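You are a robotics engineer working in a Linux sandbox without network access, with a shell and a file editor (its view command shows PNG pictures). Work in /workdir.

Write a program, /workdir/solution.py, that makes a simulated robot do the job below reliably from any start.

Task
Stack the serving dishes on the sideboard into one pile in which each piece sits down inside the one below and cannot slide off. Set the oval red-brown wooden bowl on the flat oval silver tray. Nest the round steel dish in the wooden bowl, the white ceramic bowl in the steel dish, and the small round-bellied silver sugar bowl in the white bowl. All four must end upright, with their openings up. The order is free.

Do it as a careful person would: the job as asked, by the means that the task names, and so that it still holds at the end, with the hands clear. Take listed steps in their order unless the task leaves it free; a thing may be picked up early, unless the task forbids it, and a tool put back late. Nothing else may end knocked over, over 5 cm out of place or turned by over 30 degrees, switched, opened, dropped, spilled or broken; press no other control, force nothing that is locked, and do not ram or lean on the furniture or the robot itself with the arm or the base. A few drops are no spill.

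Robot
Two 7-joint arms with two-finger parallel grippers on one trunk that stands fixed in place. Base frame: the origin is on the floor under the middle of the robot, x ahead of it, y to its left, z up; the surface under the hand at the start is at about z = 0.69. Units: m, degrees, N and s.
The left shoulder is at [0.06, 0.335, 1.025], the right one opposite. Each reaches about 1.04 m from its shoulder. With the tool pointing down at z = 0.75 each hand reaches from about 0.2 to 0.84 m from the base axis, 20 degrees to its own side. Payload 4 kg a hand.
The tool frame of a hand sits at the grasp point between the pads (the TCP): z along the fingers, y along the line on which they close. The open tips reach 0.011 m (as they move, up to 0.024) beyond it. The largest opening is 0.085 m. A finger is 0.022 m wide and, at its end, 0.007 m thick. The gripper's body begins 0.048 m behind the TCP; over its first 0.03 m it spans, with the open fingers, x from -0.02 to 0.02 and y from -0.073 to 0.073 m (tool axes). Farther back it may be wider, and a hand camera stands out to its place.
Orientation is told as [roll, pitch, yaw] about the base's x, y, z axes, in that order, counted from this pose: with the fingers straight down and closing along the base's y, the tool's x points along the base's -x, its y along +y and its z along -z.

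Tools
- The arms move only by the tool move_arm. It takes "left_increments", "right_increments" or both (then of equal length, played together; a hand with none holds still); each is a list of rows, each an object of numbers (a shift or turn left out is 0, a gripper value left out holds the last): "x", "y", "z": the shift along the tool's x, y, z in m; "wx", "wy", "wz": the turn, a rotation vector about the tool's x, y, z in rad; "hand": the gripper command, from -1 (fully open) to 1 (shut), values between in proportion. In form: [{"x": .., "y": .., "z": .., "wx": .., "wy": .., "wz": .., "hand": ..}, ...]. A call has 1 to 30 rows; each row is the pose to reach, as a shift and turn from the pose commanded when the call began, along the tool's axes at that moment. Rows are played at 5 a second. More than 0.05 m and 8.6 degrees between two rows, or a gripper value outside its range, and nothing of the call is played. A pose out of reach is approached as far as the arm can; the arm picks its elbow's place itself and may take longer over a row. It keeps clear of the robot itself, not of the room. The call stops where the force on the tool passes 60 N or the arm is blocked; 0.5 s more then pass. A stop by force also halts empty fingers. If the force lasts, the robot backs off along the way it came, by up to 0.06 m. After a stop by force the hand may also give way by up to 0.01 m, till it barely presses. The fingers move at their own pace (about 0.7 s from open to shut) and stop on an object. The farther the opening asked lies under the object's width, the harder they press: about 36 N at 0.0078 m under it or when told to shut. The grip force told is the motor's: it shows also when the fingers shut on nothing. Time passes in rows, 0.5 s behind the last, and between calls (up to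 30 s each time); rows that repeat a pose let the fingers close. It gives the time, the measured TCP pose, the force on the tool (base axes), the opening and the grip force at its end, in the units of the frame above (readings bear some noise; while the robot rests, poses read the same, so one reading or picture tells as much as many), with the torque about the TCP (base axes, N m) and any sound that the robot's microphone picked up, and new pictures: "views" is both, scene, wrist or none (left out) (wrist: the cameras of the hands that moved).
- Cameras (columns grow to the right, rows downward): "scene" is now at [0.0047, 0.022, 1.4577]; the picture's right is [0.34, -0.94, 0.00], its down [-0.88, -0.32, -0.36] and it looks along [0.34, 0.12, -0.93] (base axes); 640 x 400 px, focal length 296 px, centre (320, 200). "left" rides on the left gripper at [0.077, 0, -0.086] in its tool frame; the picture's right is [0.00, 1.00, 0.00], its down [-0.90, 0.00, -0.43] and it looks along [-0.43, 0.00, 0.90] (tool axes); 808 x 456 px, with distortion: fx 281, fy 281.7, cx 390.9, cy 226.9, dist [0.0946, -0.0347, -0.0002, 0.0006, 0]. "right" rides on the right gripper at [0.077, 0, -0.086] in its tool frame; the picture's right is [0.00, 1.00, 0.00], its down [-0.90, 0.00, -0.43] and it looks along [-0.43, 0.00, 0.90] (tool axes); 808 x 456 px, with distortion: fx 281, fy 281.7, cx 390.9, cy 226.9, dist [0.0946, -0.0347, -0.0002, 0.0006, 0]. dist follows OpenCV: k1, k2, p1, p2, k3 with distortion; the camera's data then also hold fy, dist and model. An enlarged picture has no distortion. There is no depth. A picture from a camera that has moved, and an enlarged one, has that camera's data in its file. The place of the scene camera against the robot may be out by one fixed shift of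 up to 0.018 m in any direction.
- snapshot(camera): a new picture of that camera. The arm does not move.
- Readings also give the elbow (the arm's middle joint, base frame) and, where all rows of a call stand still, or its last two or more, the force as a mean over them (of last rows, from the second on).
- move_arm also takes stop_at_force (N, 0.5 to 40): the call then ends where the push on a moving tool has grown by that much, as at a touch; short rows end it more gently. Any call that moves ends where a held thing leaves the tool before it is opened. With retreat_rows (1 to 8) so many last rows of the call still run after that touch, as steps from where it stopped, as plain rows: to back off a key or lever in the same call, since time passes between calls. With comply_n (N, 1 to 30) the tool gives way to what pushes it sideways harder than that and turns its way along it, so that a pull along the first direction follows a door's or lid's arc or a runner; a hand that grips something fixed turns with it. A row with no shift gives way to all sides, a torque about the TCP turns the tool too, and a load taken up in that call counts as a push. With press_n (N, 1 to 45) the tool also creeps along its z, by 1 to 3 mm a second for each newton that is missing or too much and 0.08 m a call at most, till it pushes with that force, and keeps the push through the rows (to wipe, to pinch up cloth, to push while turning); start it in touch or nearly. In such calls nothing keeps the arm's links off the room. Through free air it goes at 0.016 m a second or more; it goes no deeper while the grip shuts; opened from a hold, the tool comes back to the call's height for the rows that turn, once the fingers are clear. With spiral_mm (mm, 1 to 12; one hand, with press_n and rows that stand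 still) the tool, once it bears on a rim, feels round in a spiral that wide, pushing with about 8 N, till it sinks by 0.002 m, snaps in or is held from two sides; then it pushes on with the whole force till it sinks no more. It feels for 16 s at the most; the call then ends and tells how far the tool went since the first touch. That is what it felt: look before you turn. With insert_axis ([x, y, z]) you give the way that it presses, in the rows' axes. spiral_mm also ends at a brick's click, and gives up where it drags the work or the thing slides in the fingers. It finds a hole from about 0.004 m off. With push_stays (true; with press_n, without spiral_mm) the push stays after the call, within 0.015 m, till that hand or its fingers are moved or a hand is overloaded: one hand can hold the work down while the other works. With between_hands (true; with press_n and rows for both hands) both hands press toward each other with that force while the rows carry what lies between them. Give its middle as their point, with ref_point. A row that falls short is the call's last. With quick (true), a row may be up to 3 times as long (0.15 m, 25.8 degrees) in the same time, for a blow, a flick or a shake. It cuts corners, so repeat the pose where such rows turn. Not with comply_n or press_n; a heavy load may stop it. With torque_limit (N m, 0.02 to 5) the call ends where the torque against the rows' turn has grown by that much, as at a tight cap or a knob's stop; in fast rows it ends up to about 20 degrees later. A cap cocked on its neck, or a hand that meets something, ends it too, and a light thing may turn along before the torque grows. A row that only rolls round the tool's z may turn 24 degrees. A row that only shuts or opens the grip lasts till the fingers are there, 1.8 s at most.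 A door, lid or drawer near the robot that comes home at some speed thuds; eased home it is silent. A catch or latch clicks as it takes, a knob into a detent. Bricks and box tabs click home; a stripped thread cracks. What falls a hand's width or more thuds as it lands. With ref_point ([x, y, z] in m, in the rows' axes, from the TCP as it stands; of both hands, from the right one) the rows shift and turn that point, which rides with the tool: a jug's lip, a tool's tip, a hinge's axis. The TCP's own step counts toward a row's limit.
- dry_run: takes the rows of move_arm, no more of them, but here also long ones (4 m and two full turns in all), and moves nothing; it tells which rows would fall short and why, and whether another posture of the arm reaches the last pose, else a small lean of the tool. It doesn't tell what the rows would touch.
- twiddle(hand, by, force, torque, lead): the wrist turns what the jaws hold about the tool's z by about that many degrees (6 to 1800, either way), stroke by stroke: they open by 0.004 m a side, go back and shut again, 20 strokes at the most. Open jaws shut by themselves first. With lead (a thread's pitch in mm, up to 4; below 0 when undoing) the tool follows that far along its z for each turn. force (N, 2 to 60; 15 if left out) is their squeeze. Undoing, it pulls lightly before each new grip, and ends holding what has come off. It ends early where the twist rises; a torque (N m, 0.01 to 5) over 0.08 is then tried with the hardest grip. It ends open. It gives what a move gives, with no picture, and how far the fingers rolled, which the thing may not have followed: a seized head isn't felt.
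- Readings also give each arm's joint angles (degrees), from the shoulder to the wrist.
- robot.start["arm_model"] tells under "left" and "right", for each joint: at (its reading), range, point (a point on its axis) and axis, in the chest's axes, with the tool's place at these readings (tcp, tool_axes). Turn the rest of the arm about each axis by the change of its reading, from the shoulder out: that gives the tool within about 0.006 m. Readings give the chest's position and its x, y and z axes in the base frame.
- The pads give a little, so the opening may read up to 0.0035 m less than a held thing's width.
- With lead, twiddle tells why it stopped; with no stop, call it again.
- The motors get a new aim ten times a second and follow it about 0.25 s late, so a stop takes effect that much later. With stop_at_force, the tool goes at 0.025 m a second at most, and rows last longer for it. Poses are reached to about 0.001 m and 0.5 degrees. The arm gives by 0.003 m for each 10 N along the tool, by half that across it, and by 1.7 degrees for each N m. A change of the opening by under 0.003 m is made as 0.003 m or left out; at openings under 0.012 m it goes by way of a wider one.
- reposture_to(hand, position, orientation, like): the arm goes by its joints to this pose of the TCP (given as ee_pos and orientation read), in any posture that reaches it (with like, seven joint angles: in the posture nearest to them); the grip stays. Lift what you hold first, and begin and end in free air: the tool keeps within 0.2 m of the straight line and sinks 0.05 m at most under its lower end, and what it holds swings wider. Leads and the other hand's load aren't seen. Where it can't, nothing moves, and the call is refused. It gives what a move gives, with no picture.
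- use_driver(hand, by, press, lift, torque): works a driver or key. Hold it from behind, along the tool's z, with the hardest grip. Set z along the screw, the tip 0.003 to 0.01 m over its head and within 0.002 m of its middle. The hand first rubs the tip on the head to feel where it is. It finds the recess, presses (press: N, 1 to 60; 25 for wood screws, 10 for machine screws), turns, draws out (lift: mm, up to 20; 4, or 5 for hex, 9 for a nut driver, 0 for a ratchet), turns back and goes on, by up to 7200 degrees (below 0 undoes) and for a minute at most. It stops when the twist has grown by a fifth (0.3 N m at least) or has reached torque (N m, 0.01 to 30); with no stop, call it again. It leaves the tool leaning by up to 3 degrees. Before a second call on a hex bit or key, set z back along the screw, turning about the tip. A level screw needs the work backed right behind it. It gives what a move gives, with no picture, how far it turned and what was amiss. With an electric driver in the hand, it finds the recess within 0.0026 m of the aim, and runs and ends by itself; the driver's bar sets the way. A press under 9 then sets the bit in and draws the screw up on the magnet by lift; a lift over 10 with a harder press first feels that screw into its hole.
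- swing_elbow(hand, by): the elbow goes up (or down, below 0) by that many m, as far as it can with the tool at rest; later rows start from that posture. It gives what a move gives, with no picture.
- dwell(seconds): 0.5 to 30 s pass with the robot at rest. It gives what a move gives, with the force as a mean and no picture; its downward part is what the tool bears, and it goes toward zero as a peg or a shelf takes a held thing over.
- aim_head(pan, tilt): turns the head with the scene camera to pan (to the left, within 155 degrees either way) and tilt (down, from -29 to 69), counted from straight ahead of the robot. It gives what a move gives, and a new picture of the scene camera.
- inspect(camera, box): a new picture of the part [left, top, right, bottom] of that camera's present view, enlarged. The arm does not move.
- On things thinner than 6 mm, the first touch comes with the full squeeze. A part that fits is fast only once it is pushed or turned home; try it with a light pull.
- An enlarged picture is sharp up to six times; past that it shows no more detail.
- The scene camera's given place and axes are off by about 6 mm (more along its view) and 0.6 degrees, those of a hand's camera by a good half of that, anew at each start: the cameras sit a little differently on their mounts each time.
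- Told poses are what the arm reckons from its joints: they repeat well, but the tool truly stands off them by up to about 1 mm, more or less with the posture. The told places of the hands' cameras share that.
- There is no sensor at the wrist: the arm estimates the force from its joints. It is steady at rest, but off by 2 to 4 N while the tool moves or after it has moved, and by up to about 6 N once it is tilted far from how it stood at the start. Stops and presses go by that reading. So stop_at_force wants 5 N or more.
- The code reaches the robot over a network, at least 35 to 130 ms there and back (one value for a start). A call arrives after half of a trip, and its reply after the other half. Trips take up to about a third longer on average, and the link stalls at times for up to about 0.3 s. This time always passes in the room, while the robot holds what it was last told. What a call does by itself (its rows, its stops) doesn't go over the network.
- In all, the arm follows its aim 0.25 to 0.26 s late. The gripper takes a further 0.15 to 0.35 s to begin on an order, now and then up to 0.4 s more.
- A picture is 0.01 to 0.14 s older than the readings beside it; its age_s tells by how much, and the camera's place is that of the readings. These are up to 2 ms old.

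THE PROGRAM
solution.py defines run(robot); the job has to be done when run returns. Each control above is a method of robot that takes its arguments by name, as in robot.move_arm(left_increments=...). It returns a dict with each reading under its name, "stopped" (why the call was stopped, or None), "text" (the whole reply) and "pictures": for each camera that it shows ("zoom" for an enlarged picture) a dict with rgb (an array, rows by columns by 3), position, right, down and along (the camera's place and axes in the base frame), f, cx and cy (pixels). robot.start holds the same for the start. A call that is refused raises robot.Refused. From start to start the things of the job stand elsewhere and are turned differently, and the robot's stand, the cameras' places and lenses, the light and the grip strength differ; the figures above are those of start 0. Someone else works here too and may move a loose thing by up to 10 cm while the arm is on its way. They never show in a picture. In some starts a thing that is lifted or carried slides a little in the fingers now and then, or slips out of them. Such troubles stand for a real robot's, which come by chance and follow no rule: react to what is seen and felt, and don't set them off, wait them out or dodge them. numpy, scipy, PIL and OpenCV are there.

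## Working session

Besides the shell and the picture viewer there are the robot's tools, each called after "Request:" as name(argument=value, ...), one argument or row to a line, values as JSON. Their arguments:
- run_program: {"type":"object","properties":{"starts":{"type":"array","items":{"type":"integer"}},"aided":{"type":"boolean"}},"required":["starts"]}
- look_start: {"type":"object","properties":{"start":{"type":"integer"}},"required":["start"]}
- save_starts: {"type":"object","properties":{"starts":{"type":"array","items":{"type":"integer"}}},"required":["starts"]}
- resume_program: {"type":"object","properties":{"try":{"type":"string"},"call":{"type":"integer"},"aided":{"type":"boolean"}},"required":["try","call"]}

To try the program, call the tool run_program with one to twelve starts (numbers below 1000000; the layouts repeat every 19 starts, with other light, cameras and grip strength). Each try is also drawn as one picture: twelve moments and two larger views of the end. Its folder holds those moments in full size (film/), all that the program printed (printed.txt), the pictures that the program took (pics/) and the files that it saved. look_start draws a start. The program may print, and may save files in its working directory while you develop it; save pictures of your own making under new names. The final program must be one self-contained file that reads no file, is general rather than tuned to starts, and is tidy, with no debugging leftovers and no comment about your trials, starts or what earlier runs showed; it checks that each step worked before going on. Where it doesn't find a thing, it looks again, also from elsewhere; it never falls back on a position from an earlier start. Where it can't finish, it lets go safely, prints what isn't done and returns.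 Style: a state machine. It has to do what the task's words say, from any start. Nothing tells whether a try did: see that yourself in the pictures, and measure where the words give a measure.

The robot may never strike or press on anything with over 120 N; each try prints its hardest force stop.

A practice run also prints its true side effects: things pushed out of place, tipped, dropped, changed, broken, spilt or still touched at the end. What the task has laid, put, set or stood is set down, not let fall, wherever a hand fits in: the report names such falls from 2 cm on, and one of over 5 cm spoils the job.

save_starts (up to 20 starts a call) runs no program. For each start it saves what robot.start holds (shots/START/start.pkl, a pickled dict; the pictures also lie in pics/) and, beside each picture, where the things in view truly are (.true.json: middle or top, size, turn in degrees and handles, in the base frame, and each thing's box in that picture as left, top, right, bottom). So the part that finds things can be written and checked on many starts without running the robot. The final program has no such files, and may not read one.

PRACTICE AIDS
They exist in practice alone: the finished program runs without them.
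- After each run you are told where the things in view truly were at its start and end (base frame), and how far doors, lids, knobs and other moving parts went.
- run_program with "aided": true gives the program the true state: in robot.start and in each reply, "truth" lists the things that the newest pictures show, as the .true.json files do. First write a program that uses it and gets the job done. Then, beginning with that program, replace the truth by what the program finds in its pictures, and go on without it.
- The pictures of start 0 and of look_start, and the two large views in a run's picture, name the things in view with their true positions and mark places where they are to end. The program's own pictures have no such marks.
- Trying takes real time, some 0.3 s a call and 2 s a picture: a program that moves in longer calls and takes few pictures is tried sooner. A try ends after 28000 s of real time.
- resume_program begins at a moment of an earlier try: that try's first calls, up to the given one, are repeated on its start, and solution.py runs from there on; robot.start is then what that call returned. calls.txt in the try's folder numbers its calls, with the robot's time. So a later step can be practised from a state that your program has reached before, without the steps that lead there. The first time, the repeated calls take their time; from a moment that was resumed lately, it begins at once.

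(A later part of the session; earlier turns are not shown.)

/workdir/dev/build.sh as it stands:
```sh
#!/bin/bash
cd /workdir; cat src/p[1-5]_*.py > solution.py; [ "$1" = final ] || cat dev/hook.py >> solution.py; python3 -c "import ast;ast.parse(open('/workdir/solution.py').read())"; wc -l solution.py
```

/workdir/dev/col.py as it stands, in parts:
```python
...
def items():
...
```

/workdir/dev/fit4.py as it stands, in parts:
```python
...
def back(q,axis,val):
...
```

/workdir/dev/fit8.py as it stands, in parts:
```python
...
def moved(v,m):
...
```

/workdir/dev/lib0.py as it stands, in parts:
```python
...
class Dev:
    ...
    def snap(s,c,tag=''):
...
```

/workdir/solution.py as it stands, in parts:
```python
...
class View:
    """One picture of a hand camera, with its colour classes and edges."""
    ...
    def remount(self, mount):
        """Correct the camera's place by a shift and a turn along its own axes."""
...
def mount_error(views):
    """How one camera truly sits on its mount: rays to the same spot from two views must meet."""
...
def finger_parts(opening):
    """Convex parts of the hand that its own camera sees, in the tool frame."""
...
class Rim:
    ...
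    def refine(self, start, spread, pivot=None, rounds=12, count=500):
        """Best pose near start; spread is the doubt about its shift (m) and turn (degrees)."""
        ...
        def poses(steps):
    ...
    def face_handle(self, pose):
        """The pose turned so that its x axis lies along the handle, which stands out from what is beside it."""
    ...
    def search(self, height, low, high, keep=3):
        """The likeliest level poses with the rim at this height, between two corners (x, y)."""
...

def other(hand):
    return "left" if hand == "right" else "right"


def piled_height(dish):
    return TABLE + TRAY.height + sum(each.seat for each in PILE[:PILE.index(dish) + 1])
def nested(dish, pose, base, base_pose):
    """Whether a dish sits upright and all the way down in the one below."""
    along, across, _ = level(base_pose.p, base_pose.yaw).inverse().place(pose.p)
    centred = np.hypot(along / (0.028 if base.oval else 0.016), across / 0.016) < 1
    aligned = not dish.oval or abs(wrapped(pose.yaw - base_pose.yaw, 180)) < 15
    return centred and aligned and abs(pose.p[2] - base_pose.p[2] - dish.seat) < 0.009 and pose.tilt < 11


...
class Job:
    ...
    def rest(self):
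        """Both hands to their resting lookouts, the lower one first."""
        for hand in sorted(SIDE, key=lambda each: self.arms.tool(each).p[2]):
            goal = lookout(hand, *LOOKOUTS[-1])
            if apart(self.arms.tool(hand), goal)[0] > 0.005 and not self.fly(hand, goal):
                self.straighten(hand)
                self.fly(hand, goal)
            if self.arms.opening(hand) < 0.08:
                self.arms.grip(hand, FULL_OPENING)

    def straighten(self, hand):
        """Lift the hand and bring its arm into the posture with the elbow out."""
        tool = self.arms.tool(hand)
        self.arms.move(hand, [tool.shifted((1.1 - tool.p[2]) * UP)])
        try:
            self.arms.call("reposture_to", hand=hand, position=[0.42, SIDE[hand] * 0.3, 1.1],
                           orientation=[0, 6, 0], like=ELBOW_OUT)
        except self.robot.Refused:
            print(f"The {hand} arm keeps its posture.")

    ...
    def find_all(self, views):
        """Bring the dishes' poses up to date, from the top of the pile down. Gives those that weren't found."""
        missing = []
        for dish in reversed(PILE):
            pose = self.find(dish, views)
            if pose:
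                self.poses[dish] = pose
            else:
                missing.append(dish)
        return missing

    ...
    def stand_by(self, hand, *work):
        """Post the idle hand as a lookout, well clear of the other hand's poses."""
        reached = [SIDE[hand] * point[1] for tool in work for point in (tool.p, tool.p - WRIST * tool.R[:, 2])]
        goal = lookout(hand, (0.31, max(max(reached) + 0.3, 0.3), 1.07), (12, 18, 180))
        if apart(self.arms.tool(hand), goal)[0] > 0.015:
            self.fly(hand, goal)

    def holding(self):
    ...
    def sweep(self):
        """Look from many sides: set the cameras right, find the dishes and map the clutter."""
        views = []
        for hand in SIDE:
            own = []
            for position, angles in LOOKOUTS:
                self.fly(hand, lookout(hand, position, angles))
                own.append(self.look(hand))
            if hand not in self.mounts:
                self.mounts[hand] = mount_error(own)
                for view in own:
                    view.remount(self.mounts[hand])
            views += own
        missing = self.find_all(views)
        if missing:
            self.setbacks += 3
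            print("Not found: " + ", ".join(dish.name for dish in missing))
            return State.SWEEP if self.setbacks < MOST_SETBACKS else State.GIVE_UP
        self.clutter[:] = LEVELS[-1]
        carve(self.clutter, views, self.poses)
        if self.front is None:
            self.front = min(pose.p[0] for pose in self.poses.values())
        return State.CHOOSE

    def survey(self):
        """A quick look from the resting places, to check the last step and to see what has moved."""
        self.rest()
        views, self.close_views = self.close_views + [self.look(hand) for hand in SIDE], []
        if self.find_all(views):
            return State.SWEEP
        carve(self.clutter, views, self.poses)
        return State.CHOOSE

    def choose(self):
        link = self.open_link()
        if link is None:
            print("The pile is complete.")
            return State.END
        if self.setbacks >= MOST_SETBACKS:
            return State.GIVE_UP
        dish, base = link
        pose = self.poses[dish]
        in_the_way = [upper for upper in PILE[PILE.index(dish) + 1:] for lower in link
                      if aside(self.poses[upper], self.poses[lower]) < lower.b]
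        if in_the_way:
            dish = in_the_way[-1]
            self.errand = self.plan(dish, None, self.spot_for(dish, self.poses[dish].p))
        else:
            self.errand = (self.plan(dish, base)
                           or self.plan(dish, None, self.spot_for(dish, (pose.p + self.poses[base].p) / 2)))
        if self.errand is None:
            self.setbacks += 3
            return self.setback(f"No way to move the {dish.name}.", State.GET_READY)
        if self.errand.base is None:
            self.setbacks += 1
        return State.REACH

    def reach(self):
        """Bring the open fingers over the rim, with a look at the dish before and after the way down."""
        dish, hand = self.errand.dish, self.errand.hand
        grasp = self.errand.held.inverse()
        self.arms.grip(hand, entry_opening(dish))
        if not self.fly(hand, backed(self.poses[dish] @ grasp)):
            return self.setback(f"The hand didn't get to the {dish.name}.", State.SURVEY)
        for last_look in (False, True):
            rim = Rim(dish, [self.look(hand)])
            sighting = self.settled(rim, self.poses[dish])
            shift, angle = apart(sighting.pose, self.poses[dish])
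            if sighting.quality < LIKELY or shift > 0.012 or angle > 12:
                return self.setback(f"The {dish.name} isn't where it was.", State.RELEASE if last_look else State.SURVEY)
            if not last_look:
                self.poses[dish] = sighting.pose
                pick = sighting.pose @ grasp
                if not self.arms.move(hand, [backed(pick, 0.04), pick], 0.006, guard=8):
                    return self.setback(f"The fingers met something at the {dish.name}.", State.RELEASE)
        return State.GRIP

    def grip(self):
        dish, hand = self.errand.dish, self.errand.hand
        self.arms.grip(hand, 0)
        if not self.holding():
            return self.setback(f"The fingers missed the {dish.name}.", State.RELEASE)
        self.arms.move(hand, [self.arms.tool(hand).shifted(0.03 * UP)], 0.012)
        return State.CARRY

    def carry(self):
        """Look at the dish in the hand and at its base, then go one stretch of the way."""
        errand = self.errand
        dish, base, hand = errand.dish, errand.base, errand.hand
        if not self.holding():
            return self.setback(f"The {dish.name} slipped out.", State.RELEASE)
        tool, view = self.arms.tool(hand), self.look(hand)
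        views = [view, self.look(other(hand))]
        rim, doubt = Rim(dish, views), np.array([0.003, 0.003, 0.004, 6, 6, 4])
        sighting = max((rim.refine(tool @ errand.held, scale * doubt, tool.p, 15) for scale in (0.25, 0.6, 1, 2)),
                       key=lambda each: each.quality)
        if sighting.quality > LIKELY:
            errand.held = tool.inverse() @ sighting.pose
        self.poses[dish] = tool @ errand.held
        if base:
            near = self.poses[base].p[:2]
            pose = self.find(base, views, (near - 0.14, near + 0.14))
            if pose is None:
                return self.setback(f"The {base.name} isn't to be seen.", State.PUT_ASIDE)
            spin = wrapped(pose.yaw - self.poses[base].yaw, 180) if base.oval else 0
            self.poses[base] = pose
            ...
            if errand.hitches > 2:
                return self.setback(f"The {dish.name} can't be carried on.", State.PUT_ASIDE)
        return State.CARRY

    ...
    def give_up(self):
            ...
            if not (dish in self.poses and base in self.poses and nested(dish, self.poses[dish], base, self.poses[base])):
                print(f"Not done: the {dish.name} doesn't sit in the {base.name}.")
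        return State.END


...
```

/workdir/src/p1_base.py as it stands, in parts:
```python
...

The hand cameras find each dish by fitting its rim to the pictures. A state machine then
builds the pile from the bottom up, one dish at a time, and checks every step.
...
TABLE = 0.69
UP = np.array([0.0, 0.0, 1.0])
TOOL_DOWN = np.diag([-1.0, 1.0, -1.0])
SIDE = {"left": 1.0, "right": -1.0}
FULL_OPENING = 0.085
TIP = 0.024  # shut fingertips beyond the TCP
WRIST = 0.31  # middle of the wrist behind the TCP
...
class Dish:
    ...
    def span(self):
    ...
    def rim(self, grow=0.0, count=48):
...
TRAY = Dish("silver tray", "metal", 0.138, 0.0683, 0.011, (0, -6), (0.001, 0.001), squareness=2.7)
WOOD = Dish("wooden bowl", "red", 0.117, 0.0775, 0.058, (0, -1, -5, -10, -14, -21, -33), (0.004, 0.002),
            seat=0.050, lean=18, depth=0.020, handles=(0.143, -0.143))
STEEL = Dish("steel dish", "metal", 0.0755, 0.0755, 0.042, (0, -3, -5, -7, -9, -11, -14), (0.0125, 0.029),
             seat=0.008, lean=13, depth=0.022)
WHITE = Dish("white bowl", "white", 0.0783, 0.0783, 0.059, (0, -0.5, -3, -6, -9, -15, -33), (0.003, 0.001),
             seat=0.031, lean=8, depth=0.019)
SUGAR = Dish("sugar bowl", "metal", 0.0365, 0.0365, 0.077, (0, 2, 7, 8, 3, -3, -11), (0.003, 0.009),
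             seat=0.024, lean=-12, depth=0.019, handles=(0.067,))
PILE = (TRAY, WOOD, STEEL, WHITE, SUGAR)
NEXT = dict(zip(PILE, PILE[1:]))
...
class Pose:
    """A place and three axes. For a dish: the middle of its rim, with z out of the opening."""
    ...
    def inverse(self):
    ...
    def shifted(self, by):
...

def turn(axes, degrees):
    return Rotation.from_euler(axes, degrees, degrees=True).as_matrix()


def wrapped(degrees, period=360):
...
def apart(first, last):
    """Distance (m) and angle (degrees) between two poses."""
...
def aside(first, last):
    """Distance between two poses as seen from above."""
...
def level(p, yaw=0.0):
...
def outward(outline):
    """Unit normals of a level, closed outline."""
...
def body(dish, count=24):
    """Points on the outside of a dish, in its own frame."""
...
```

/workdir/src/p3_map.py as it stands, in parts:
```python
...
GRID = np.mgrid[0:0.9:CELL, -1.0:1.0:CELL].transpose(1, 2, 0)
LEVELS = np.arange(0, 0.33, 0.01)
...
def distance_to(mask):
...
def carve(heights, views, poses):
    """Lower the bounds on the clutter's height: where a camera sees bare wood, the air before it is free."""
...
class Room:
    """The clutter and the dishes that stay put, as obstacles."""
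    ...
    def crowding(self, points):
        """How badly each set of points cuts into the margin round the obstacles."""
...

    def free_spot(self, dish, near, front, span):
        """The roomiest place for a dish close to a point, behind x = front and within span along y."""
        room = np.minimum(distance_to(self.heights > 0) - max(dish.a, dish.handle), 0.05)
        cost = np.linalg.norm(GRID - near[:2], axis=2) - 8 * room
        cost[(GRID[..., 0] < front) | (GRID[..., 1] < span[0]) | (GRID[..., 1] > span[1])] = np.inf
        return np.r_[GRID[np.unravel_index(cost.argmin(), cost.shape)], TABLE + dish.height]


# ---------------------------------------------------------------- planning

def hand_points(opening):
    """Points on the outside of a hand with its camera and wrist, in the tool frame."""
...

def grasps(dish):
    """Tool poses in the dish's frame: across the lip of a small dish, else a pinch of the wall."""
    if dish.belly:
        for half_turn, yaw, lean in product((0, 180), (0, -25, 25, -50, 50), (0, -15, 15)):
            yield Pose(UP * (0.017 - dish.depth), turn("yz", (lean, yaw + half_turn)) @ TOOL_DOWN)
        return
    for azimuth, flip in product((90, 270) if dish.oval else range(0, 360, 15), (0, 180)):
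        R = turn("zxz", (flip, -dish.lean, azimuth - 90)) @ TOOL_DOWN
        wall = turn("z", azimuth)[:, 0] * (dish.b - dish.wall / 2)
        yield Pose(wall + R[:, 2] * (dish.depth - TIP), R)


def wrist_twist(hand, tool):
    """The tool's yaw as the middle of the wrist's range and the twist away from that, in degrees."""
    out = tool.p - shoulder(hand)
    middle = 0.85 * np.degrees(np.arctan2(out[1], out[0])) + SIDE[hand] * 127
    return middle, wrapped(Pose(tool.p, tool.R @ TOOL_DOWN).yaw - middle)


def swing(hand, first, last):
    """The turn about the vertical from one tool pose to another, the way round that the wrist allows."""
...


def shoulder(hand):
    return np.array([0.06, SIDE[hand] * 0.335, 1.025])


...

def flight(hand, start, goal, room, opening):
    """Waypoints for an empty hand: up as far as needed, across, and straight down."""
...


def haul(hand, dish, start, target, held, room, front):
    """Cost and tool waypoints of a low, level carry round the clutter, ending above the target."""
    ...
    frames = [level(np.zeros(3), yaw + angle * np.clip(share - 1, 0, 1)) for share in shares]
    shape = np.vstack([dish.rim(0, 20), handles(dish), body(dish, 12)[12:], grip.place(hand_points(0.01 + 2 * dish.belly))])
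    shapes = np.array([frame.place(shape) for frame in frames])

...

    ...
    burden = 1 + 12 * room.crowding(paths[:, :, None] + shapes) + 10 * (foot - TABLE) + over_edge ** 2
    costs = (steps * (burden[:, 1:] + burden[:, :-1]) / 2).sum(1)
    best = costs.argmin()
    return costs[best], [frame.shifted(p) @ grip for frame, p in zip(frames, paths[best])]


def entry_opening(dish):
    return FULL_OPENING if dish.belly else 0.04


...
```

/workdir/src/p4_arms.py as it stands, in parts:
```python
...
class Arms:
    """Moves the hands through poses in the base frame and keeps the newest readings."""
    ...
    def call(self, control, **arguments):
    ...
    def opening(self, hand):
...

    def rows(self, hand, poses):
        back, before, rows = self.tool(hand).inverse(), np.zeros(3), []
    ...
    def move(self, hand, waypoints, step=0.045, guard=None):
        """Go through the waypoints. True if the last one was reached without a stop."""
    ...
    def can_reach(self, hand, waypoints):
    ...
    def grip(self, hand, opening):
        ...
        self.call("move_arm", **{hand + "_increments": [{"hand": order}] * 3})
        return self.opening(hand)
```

View /workdir/dev/a.png

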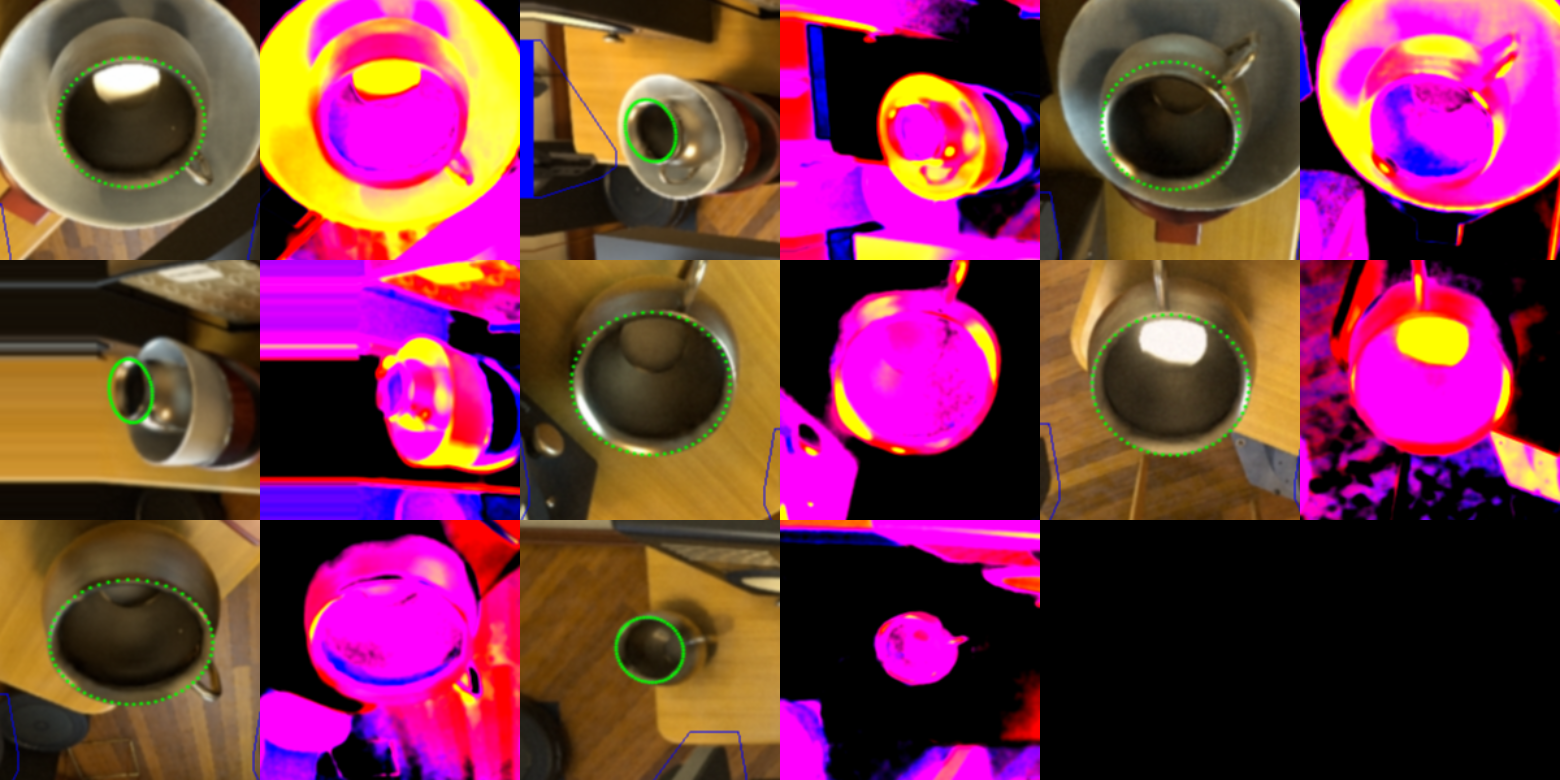

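```bash
cd /workdir && python3 - <<'E'
p='src/p3_map.py'; s=open(p).read()
old=s[s.index('    def free_spot'):s.index('# ---------------------------------------------------------------- planning')]
new='''    def free_spot(self, dish, near, front, span):
        """A roomy place for a dish close to a point, behind x = front and within span along y, or None."""
        room = np.minimum(distance_to(self.heights > 0) - dish.span, 0.05)
        cost = np.linalg.norm(GRID - near[:2], axis=2) - 8 * room
        cost[(room < 0) | (GRID[..., 0] < front) | (GRID[..., 1] < span[0]) | (GRID[..., 1] > span[1])] = np.inf
        best = np.unravel_index(cost.argmin(), cost.shape)
        return np.r_[GRID[best], TABLE + dish.height] if np.isfinite(cost[best]) else None


'''
s=s.replace(old,new)
old=s[s.index('def grasps'):s.index('def wrist_twist')]
new='''def grasps(dish):
    """Tool poses in the dish's frame that pinch its wall, each with a cost for how the weight twists it."""
    wall = dish.rim(-0.002, 24)
    for point, normal in zip(wall, outward(wall)):
        if all(point[0] * np.sign(end) < 0.55 * dish.a for end in dish.handles):
            for flip in (0, 180):
                R = turn("zxz", (flip, -dish.lean, np.degrees(np.arctan2(-normal[0], normal[1])))) @ TOOL_DOWN
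                yield Pose(point + R[:, 2] * (dish.depth - TIP), R), 50 * abs(np.cross(point, normal)[2])


def backed(tool, by):
    return tool.shifted(-by * tool.R[:, 2])


def shoulder(hand):
    return np.array([0.06, SIDE[hand] * 0.335, 1.025])


'''
s=s.replace(old,new)
old=s[s.index('def shoulder(hand):',s.index('def swing')):s.index('def flight')]
new='''def stretch(hand, wrists):
    """Cost of places of the wrist that are far from its shoulder or close to either shoulder."""
    own, far = (np.linalg.norm(wrists - shoulder(each), axis=-1) for each in (hand, other(hand)))
    return 6 * np.maximum(np.max([(own - 0.65) / 0.085, (0.34 - own) / 0.1, (0.24 - far) / 0.11], 0), 0) ** 3


def strain(hand, tool):
    """Cost of a pose that lies near the limits of the arm."""
    return stretch(hand, backed(tool, WRIST).p) + (max(abs(wrist_twist(hand, tool)[1]) - 110, 0) / 30) ** 2


'''
s=s.replace(old,new)
s=s.replace("grip.place(hand_points(0.01 + 2 * dish.belly))])","grip.place(hand_points(0.01))])")
s=s.replace('''    costs = (steps * (burden[:, 1:] + burden[:, :-1]) / 2).sum(1)
''','''    wrists = paths + [frame.place(backed(grip, WRIST).p) for frame in frames]
    costs = (steps * (burden[:, 1:] + burden[:, :-1]) / 2).sum(1) + stretch(hand, wrists[:, 1:-1]).max(1)
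''')
s=s[:s.index('\n\ndef entry_opening')]
open(p,'w').write(s)

p='src/p1_base.py'; s=open(p).read()
s=s.replace('''FULL_OPENING = 0.085
''','''FULL_OPENING, ENTRY_OPENING, EXIT_OPENING = 0.085, 0.036, 0.022
''')
s=s.replace('''def turn(axes''','''def other(hand):
    return "left" if hand == "right" else "right"


def turn(axes''')
open(p,'w').write(s)

p='src/p4_arms.py'; s=open(p).read()
s=s.replace('''    def rows(self''','''    def holding(self, hand):
        return 0.001 < self.opening(hand) < 0.016 and self.readings[hand + "_grip_force"] > 8

    def rows(self''')
s=s.replace("        return self.opening(hand)\n","")
open(p,'w').write(s)
E
cat > src/p5_job.py <<'E'


# ---------------------------------------------------------------- the job

LOOKOUTS = [((0.46, 0.16, 1.08), (15, 14, -28)), ((0.30, 0.30, 1.05), (0, -12, 10)),
            ((0.40, 0.55, 1.08), (-15, 8, 50)), ((0.42, 0.36, 1.05), (0, 25, 85)),
            ((0.31, 0.30, 1.09), (0, 20, 180))]  # for the left hand; it rests at the last
ELBOW_OUT = [-45, 27, -78, 83, 24, 96, 148]
SEARCH_AREA = (0.15, -0.9), (0.78, 0.85)
SURE, LIKELY, FAINT = 1.12, 0.8, 0.52  # qualities of a sighting
MOST_SETBACKS = 16


def lookout(hand, position, angles):
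    side = SIDE[hand]
    return Pose(np.multiply(position, (1, side, 1)), turn("xyz", np.multiply(angles, (side, 1, side))) @ TOOL_DOWN)


def around(pose, reach):
    return pose.p[:2] - reach, pose.p[:2] + reach


def piled_height(dish):
    return TABLE + TRAY.height + sum(each.seat for each in PILE[:PILE.index(dish) + 1])


def stands_at(pose, height):
    return abs(pose.p[2] - height) < 0.009 and pose.tilt < 10


def nested(dish, pose, base, base_pose):
    """Whether a dish sits upright and all the way down in the one below."""
    along, across, _ = level(base_pose.p, base_pose.yaw).inverse().place(pose.p)
    centred = np.hypot(along / (0.028 if base.oval else 0.02), across / 0.02) < 1
    aligned = not dish.oval or abs(wrapped(pose.yaw - base_pose.yaw, 180)) < 15
    return centred and aligned and stands_at(pose, base_pose.p[2] + dish.seat)


def settled(fit, start):
    """Fit a dish that stands somewhere: level at a usual height, unless another pose fits much better."""
    height = min(TABLE + fit.dish.height, piled_height(fit.dish), key=lambda usual: abs(usual - start.p[2]))
    flat = fit.refine(level([*start.p[:2], height], start.yaw), (0.006, 0.006, 0, 0, 0, 5), rounds=9, count=200)
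    if flat.quality > SURE and stands_at(start, height):
        return flat
    free = fit.refine(start, (0.006, 0.006, 0.005, 6, 6, 5))
    return free if free.quality > flat.quality + 0.2 and not stands_at(free.pose, height) else flat


class State(Enum):
    GET_READY = auto()
    SWEEP = auto()
    SURVEY = auto()
    CHOOSE = auto()
    REACH = auto()
    GRIP = auto()
    CARRY = auto()
    LOWER = auto()
    PUT_BACK = auto()
    RELEASE = auto()
    GIVE_UP = auto()
    END = auto()


@dataclass
class Errand:
    """One dish on its way into its base, or, with no base, to some other place."""
    dish: Dish
    base: Dish
    hand: str
    held: Pose  # the dish in the tool's frame
    origin: Pose
    target: Pose
    hitches: int = 0

    def tool_at(self, pose):
        return pose @ self.held.inverse()


class Job:
    def __init__(self, robot):
        self.robot, self.arms = robot, Arms(robot)
        self.mounts = {}
        self.poses = {}
        self.clutter = np.zeros(GRID.shape[:2], np.float32)
        self.front = None
        self.errand = None
        self.close_views = []
        self.bad_picks = []
        self.setbacks = 0

    def run(self):
        state = State.GET_READY
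        while state is not State.END:
            state = getattr(self, state.name.lower())()

    def setback(self, what, then, weight=1):
        print(what)
        self.setbacks += weight
        return then

    # ---- moving about

    def room(self, without=None):
        return Room(self.clutter, {dish: pose for dish, pose in self.poses.items() if dish is not without})

    def fly(self, hand, goal):
        return self.arms.move(hand, flight(hand, self.arms.tool(hand), goal, self.room(), self.arms.opening(hand)))

    def straighten(self, hand):
        """Lift the hand and bring its arm into the posture with the elbow out."""
        tool = self.arms.tool(hand)
        self.arms.move(hand, [tool.shifted((1.1 - tool.p[2]) * UP)])
        try:
            self.arms.call("reposture_to", hand=hand, position=[0.42, SIDE[hand] * 0.3, 1.1],
                           orientation=[0, 6, 0], like=ELBOW_OUT)
        except self.robot.Refused:
            print(f"The {hand} arm keeps its posture.")

    def rest(self):
        """Both hands to their resting lookouts, the lower one first."""
        for hand in sorted(SIDE, key=lambda each: self.arms.tool(each).p[2]):
            goal = lookout(hand, *LOOKOUTS[-1])
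            if apart(self.arms.tool(hand), goal)[0] > 0.005 and not self.fly(hand, goal):
                self.straighten(hand)
                self.fly(hand, goal)
            if self.arms.opening(hand) < 0.08:
                self.arms.grip(hand, FULL_OPENING)

    def stand_by(self, hand, *work):
        """Post the idle hand as a lookout, well clear of the other hand's poses."""
        reached = [SIDE[hand] * point[1] for tool in work for point in (tool.p, backed(tool, WRIST).p)]
        goal = lookout(hand, (0.31, max(max(reached) + 0.3, 0.3), 1.07), (12, 18, 180))
        if apart(self.arms.tool(hand), goal)[0] > 0.015:
            self.fly(hand, goal)

    # ---- finding the dishes

    def look(self, hand):
        picture = self.robot.snapshot(camera=hand)["pictures"][hand]
        own, far = self.arms.tool(hand), self.arms.tool(other(hand))
        view = View(picture, [own.place(part) for part in finger_parts(self.arms.opening(hand))]
                    + [far.place(hand_points(self.arms.opening(other(hand))))])
        view.remount(self.mounts.get(hand, np.zeros(6)))
        return view

    def find(self, dish, views, everywhere=False):
        """Where a dish is now, or None. The place where it was last known is tried first."""
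        known, upper = self.poses.get(dish), NEXT.get(dish)
        hiders = [self.poses[each].place(body(each)) for each in PILE[PILE.index(dish) + 1:] if each in self.poses]
        cover = self.poses.get(upper)
        covered = known and cover and stands_at(cover, piled_height(upper))
        if covered and upper.a > dish.a:
            # The wider dish hides this one, but can stand so high only on it.
            return known if aside(known, cover) < 0.02 else level(cover.p - upper.seat * UP)
        if covered and aside(known, cover) < 0.04:
            glimpse = Fit(dish, views, hiders, "shaded" if dish is TRAY else None).refine(known, (0.001, 0.001, 0, 0, 0, 1))
            if glimpse.quality > FAINT:
                return known

        def believable(sighting):
            if known and aside(sighting.pose, known) < 0.015:
                return sighting.weight > (FAINT if known.p[2] > TABLE + dish.height + 0.02 else LIKELY)
            return sighting.weight > (LIKELY if covered and aside(sighting.pose, cover) < 0.02 else SURE)

        fit = Fit(dish, views, hiders)
        sightings = [settled(fit, known)] if known else []
        if not known or sightings[0].weight < SURE:
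            starts = fit.search(TABLE + dish.height, *(SEARCH_AREA if everywhere else around(known, 0.16)))
            if dish not in (TRAY, WOOD) and WOOD in self.poses:
                starts += fit.search(piled_height(dish), *around(self.poses[WOOD], 0.12), keep=1)
            sightings += [settled(fit, start) for start in starts]
        best = max(filter(believable, sightings), key=lambda each: each.weight, default=None)
        if best is None:
            return None
        if best.weight < SURE and known and aside(best.pose, known) < 0.015 and stands_at(known, best.pose.p[2]):
            return known
        return fit.face_handle(best.pose) if dish is SUGAR else best.pose

    def find_all(self, views, everywhere=False):
        """Bring the dishes' poses up to date, from the top of the pile down. Gives those that weren't found."""
        missing = []
        for dish in reversed(PILE):
            pose = self.find(dish, views, everywhere)
            if pose:
                self.poses[dish] = pose
            else:
                missing.append(dish)
        return missing

    def open_links(self):
        """The dishes that aren't nested yet, each with its base, from the bottom up."""
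        return [(dish, base) for base, dish in NEXT.items() if not (
            dish in self.poses and base in self.poses and nested(dish, self.poses[dish], base, self.poses[base]))]

    # ---- planning an errand

    def seat_in(self, dish, base, yaw):
        """The pose in which a dish sits in its base; a single handle gets some room."""
        return level([*self.poses[base].p[:2], piled_height(dish)], yaw) @ level((-0.06 * sum(dish.handles), 0, 0))

    def plan_aside(self, dish, near):
        ys = [pose.p[1] for pose in self.poses.values()]
        spot = self.room().free_spot(dish, near, self.front, (min(ys) - 0.4, max(ys)))
        return None if spot is None else self.plan(dish, None, [level(spot, yaw) for yaw in range(0, 360, 15)])

    def plan_nesting(self, dish, base):
        yaws = self.poses[base].yaw + np.arange(0, 360, 180 if dish.oval else 15)
        return self.plan(dish, base, [self.seat_in(dish, base, yaw) for yaw in yaws])

    def plan(self, dish, base, targets):
        """The best hand, grasp and target that the arm can carry through, or None."""
        pose, room = self.poses[dish], self.room(dish)
        entering, leaving = hand_points(ENTRY_OPENING), hand_points(EXIT_OPENING)
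        options = []
        for grasp, awkward in grasps(dish):
            pick, places = pose @ grasp, [target @ grasp for target in targets]
            tight = awkward + 3 * (room.crowding(pick.place(entering))
                                   + room.crowding(np.array([place.place(leaving) for place in places])))
            for hand in SIDE:
                failed = sum(hand == each and apart(pick, bad)[0] < 0.04 for each, bad in self.bad_picks)
                costs = tight + 5 * failed + strain(hand, pick) + [
                    strain(hand, place) + abs(swing(hand, pick, place)) / 150 for place in places]
                options.append((costs.min(), Errand(dish, base, hand, grasp.inverse(), pose, targets[costs.argmin()])))
        options = sorted((option for option in options if option[0] < 50), key=lambda option: option[0])
        for first in range(0, len(options), 20):
            routed = [(cost, errand, *haul(errand.hand, dish, pose, errand.target, errand.held, room, self.front))
                      for cost, errand in options[first:first + 20]]
            for _, errand, _, route in sorted(routed, key=lambda option: option[0] + option[2]):
                hand, pick, place = errand.hand, errand.tool_at(pose), errand.tool_at(errand.target)
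                self.stand_by(other(hand), pick, place)
                way_in = flight(hand, self.arms.tool(hand), backed(pick, 0.06), room, ENTRY_OPENING)
                if self.arms.can_reach(hand, [*way_in, pick, pick, *route, backed(place, 0.06), place]):
                    return errand
        return None

    def hitch(self, what):
        """Try once more with the dish in hand, or else put it back."""
        self.errand.hitches += 1
        return State.CARRY if self.errand.hitches < 4 else self.setback(what, State.PUT_BACK)

    # ---- states

    def get_ready(self):
        for hand in sorted(SIDE, key=lambda each: SIDE[each] * self.arms.tool(each).p[1]):
            self.straighten(hand)
        return State.SWEEP

    def sweep(self):
        """Look from many sides: set the cameras right, find the dishes and map the clutter."""
        views = []
        for hand in SIDE:
            own = []
            for position, angles in LOOKOUTS:
                self.fly(hand, lookout(hand, position, angles))
                own.append(self.look(hand))
            if hand not in self.mounts:
                self.mounts[hand] = mount_error(own, self.arms.tool(hand))
                for view in own:
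                    view.remount(self.mounts[hand])
            views += own
        missing = self.find_all(views, everywhere=True)
        if missing:
            again = State.SWEEP if self.setbacks < MOST_SETBACKS else State.GIVE_UP
            return self.setback("Not found: " + ", ".join(dish.name for dish in missing), again, 6)
        self.clutter[:] = LEVELS[-1]
        carve(self.clutter, views, self.poses)
        if self.front is None:
            self.front = min(pose.p[0] for pose in self.poses.values())
        return State.CHOOSE

    def survey(self):
        """A quick look from the resting places, to check the last step and to see what has moved."""
        self.rest()
        views, self.close_views = self.close_views + [self.look(hand) for hand in SIDE], []
        if self.find_all(views):
            return State.SWEEP
        carve(self.clutter, views, self.poses)
        return State.CHOOSE

    def choose(self):
        links = self.open_links()
        if not links:
            print("The pile is complete.")
            return State.END
        if self.setbacks >= MOST_SETBACKS:
            return State.GIVE_UP
        dish, base = links[0]
        in_the_way = [upper for upper in PILE[PILE.index(dish) + 1:] for lower in (dish, base)
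                      if aside(self.poses[upper], self.poses[lower]) < lower.b]
        if in_the_way:
            dish = in_the_way[-1]
            self.errand = self.plan_aside(dish, self.poses[dish].p)
        else:
            self.errand = (self.plan_nesting(dish, base)
                           or self.plan_aside(dish, (self.poses[dish].p + self.poses[base].p) / 2))
        if self.errand is None:
            return self.setback(f"No way to move the {dish.name}.", State.GET_READY, 4)
        if self.errand.base is None:
            return self.setback(f"The {dish.name} has to go to a free spot first.", State.REACH)
        if aside(self.errand.origin, self.errand.target) < 0.05:
            return self.setback(f"The {dish.name} doesn't sit right.", State.REACH)
        return State.REACH

    def reach(self):
        """Bring the open fingers over the rim, with a look at the dish before and after the way down."""
        errand = self.errand
        dish, hand = errand.dish, errand.hand

        def still_there():
            sighting = settled(Fit(dish, [self.look(hand)]), errand.origin)
            shift, angle = apart(sighting.pose, errand.origin)
            return sighting.pose if sighting.quality > LIKELY and shift < 0.012 and angle < 12 else None

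        self.arms.grip(hand, ENTRY_OPENING)
        if not self.fly(hand, backed(errand.tool_at(errand.origin), 0.06)):
            self.bad_picks.append((hand, errand.tool_at(errand.origin)))
            return self.setback(f"The hand didn't get to the {dish.name}.", State.SURVEY)
        pose = still_there()
        if not pose:
            return self.setback(f"The {dish.name} isn't where it was.", State.SURVEY)
        errand.origin = self.poses[dish] = pose
        pick = errand.tool_at(pose)
        if not self.arms.move(hand, [backed(pick, 0.04), pick], 0.006, guard=9):
            self.bad_picks.append((hand, pick))
            return self.setback(f"The fingers met something at the {dish.name}.", State.RELEASE)
        if not still_there():
            return self.setback(f"The {dish.name} isn't between the fingers.", State.RELEASE)
        return State.GRIP

    def grip(self):
        dish, hand = self.errand.dish, self.errand.hand
        self.arms.grip(hand, 0)
        if not self.arms.holding(hand):
            return self.setback(f"The fingers missed the {dish.name}.", State.RELEASE)
        self.arms.move(hand, [self.arms.tool(hand).shifted(0.025 * UP)], 0.012)
        return State.CARRY

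    def carry(self):
        """Look at the dish in the hand and at its base, then go one stretch of the way."""
        errand = self.errand
        dish, base, hand = errand.dish, errand.base, errand.hand
        tool = self.arms.tool(hand)
        self.poses[dish] = tool @ errand.held
        if not self.arms.holding(hand):
            return self.setback(f"The {dish.name} slipped out.", State.RELEASE)
        views = [self.look(hand), self.look(other(hand))]
        fit, doubt = Fit(dish, views), np.array([0.003, 0.003, 0.004, 6, 6, 4])
        sighting = max((fit.refine(self.poses[dish], scale * doubt, tool.p, 15) for scale in (0.3, 1, 2.5)),
                       key=lambda each: each.quality)
        if sighting.quality > LIKELY:
            self.poses[dish], errand.held = sighting.pose, tool.inverse() @ sighting.pose
        base_pose = base and self.find(base, views)
        if base_pose:
            spin = wrapped(base_pose.yaw - self.poses[base].yaw, 180) if dish.oval else 0
            self.poses[base] = base_pose
            errand.target = self.seat_in(dish, base, errand.target.yaw + spin)
        route = haul(hand, dish, self.poses[dish], errand.target, errand.held, self.room(dish), self.front)[1]
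        if aside(self.poses[dish], errand.target) < 0.015 and apart(tool, route[-1])[1] < 10:
            return State.LOWER if base_pose or not base else self.hitch(f"The {base.name} isn't to be seen.")
        gone = np.cumsum([apart(first, last)[0] for first, last in zip([tool, *route], route)])
        leg = route if gone[-1] < 0.3 else route[:np.searchsorted(gone, min(0.3, gone[-1] - 0.2)) + 1]
        if not self.arms.move(hand, leg, 0.028) and self.arms.holding(hand):
            return self.hitch(f"The {dish.name} can't be carried on.")
        return State.CARRY

    def lower(self):
        errand = self.errand
        hand, place = errand.hand, errand.tool_at(errand.target)
        above = place.shifted((self.arms.tool(hand).p[2] - place.p[2]) * UP)
        self.arms.move(hand, [above, place.shifted(-0.002 * UP)], 0.005, guard=7)
        self.poses[errand.dish] = self.arms.tool(hand) @ errand.held
        if self.arms.holding(hand) and self.arms.tool(hand).p[2] - place.p[2] > 0.007:
            self.arms.move(hand, [above], 0.015)
            return self.hitch(f"The {errand.dish.name} doesn't go down.")
        return State.RELEASE

    def put_back(self):
        """Take the dish back to where it stood; if that fails too, set it down on what is under it."""
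        errand = self.errand
        hand = errand.hand
        self.bad_picks.append((hand, errand.tool_at(errand.origin)))
        if errand.target is not errand.origin:
            errand.base, errand.target, errand.hitches = None, errand.origin, 0
            return State.CARRY
        drop = self.poses[errand.dish].p[2] - TABLE - errand.dish.height
        self.arms.move(hand, [self.arms.tool(hand).shifted(-drop * UP)], 0.005, guard=7)
        self.poses[errand.dish] = self.arms.tool(hand) @ errand.held
        return State.RELEASE

    def release(self):
        hand = self.errand.hand
        if self.arms.opening(hand) < EXIT_OPENING - 0.002:
            self.arms.grip(hand, EXIT_OPENING)
        self.arms.move(hand, [backed(self.arms.tool(hand), 0.08)], 0.015)
        self.close_views = [self.look(hand), self.look(other(hand))]
        return State.SURVEY

    def give_up(self):
        self.rest()
        for dish, base in self.open_links():
            print(f"Not done: the {dish.name} doesn't sit in the {base.name}.")
        return State.END


def run(robot):
    Job(robot).run()
E
cat > dev/hook.py <<'E'

import pickle as _pk, time as _time
_TN={TRAY:'silver tray',WOOD:'wooden bowl',STEEL:'steel parts dish',WHITE:'water bowl',SUGAR:'silver sugar bowl'}
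_SN={TRAY:'tray',WOOD:'wood',STEEL:'steel',WHITE:'white',SUGAR:'sugar'}
class _Tap:
    def __init__(s, robot):
        s._r=robot; s.start=robot.start; s.Refused=robot.Refused; s.log=[]; s.truth={}; s.busy=(); s.out=[]; s.t=0; s._add('start',{},robot.start)
    def _add(s,name,kw,rep):
        rep=dict(rep); s.t=rep.get('t',s.t); i=len(s.log)
        rep['pictures']={c:{**p,'rgb':cv2.imencode('.png',np.ascontiguousarray(p['rgb']))[1].tobytes()} for c,p in (rep.get('pictures') or {}).items()}
        s.log.append((name,kw,rep))
        for t in rep.get('truth') or []:
            if 'centre' in t:
                o=s.truth.get(t['name']); s.truth[t['name']]=t
                if o and t['name'] not in s.busy and np.linalg.norm(np.subtract(o['centre'],t['centre']))>0.005: s.out.append('**MOVED@%d %s %s->%s yaw %s->%s tilt %s'%(i,t['name'],o['centre'],t['centre'],o.get('yaw'),t.get('yaw'),t.get('tilt')))
        if rep.get('stopped'): s.out.append('!!@%d %s'%(i,rep['stopped'][10:75]))
        txt=rep.get('text') or ''
        if name=='dry_run' and 'short' in txt: s.out.append('dry:'+txt[:5]+txt[txt.find('('):][:48])
        if name=='move_arm' and 'out of reach' in txt: s.out.append('SHORT@%d '%i+txt[txt.find('(',txt.find('out of reach')):][:75].split('\n')[0])
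        if name=='move_arm' and 'sound' in txt: s.out.append('SOUND@%d '%i+txt[txt.find('sound'):][:60].split('\n')[0])
    def __getattr__(s,name):
        f=getattr(s._r,name)
        def g(**kw):
            rep=f(**kw); s._add(name,kw,rep); return rep
        return g
def _err(tap,d,p):
    t=tap.truth.get(_TN[d])
    if not t: return ' [%.3f %.3f %.3f] t%.0f'%(*p.p,p.tilt)
    c=np.array(t['centre'],float); yaw=np.radians(t['yaw'])
    if d is SUGAR: c[:2]-=0.0105*np.array([np.cos(yaw),np.sin(yaw)])
    e=(p.p-p.R[:,2]*d.height/2-c)*1000
    return ' e%d,%d,%d'%tuple(np.round(e))+(' t%.0f/%s'%(p.tilt,t.get('tilt')) if p.tilt>.5 or t.get('tilt') else '')+(' y%.0f'%wrapped(p.yaw-t['yaw'],180 if d.oval else 360) if d.handles else '')
def _traced(tap,write):
    global print
    j=Job(tap); out=tap.out; qs=[]; held=[]; inside=[0]
    ref0=Fit.refine; find0=Job.find; set0=settled; print0=print
    def ref(s,start,spread,pivot=None,*a,**k):
        r=ref0(s,start,spread,pivot,*a,**k)
        if pivot is not None: held.append(r)
        elif not inside[0]: qs.append('c%.2f'%r.quality)
        return r
    def sett(fit,start):
        inside[0]+=1; r=set0(fit,start); inside[0]-=1
        qs.append('%.2f/%.1f'%(r.quality,r.seen)+(_err(tap,fit.dish,r.pose) if st.name=='REACH' else '')); return r
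    def find(s,d,*a,**k):
        qs.clear(); r=find0(s,d,*a,**k); out.append('%s %s%s'%(_SN[d],' '.join(qs),_err(tap,d,r) if r else ' NONE')); qs.clear(); return r
    Fit.refine=ref; Job.find=find; globals()['settled']=sett
    globals()['print']=lambda *a: (print0(*a),out.append('>>> '+' '.join(map(str,a))))
    st=State.GET_READY
    try:
        while st is not State.END:
            e=j.errand; tap.busy=(_TN[e.dish],) if e and st.name in('GRIP','CARRY','LOWER','RELEASE','PUT_BACK') else ()
            if st.name=='CARRY': tool0=j.arms.tool(e.hand); n0=len(tap.log); 
            if st.name=='CARRY':
                look0=j.look; snap={}
                def look(h): v=look0(h); snap.update(tap.truth); return v
                j.look=look
            nx=getattr(j,st.name.lower())(); e=j.errand
            if st.name=='CARRY': del j.look
            if held:
                b=max(held,key=lambda h:h.quality); h=(tool0.inverse()@b.pose); now=tap.truth; tap.truth=snap; up=h.R[:,2]; g=h.inverse()
                out.insert(0,'HELD %s/%.1f%s lean%.0f pitch%.0f deep%.0f'%(','.join('%.2f'%x.quality for x in held),b.seen,_err(tap,e.dish,b.pose),np.degrees(np.arcsin(up[1]*np.sign(h.p[1])*-1)),np.degrees(np.arcsin(up[0])),-g.place(UP*TIP)[2]*1e3)); tap.truth=now; held.clear()
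            if st.name=='REACH': out[:0]=qs; qs.clear()
            if st.name=='CHOOSE' and nx.name=='REACH':
                pk,pl=e.tool_at(e.origin),e.tool_at(e.target); az=lambda t,p: np.degrees(np.arctan2(*(t.p-p.p)[1::-1]))
                out.append('%s %s->%s side %.0f->%.0f yaw %.0f->%.0f'%(e.hand,_SN[e.dish],_SN.get(e.base),az(pk,e.origin),az(pl,e.target),sum(wrist_twist(e.hand,pk)),sum(wrist_twist(e.hand,pl))))
            if st.name in('GRIP','LOWER'): out.append('w%.4f Fz%.0f'%(j.arms.opening(e.hand),j.arms.readings[e.hand+'_wrist_force'][2]))
            if out: write('%3d %3.0fs %-6s %s\n'%(len(tap.log)-1,tap.t,st.name,' | '.join(dict.fromkeys(out))))
            out.clear(); st=nx
    finally:
        Fit.refine=ref0; Job.find=find0; globals()['settled']=set0; globals()['print']=print0
        if out: write('... '+' | '.join(out)+'\n')
    return j
def run(robot):
    tap=_Tap(robot)
    with open('trace.txt','w') as f:
        try: _traced(tap,lambda s:(f.write(s),f.flush()))
        finally: _pk.dump(tap.log,open('log.pkl','wb'))
E
dev/build.sh; python3 -m pyflakes solution.py 2>&1 | head
```

```text
1177 solution.py
python3.13: No module named pyflakes
```

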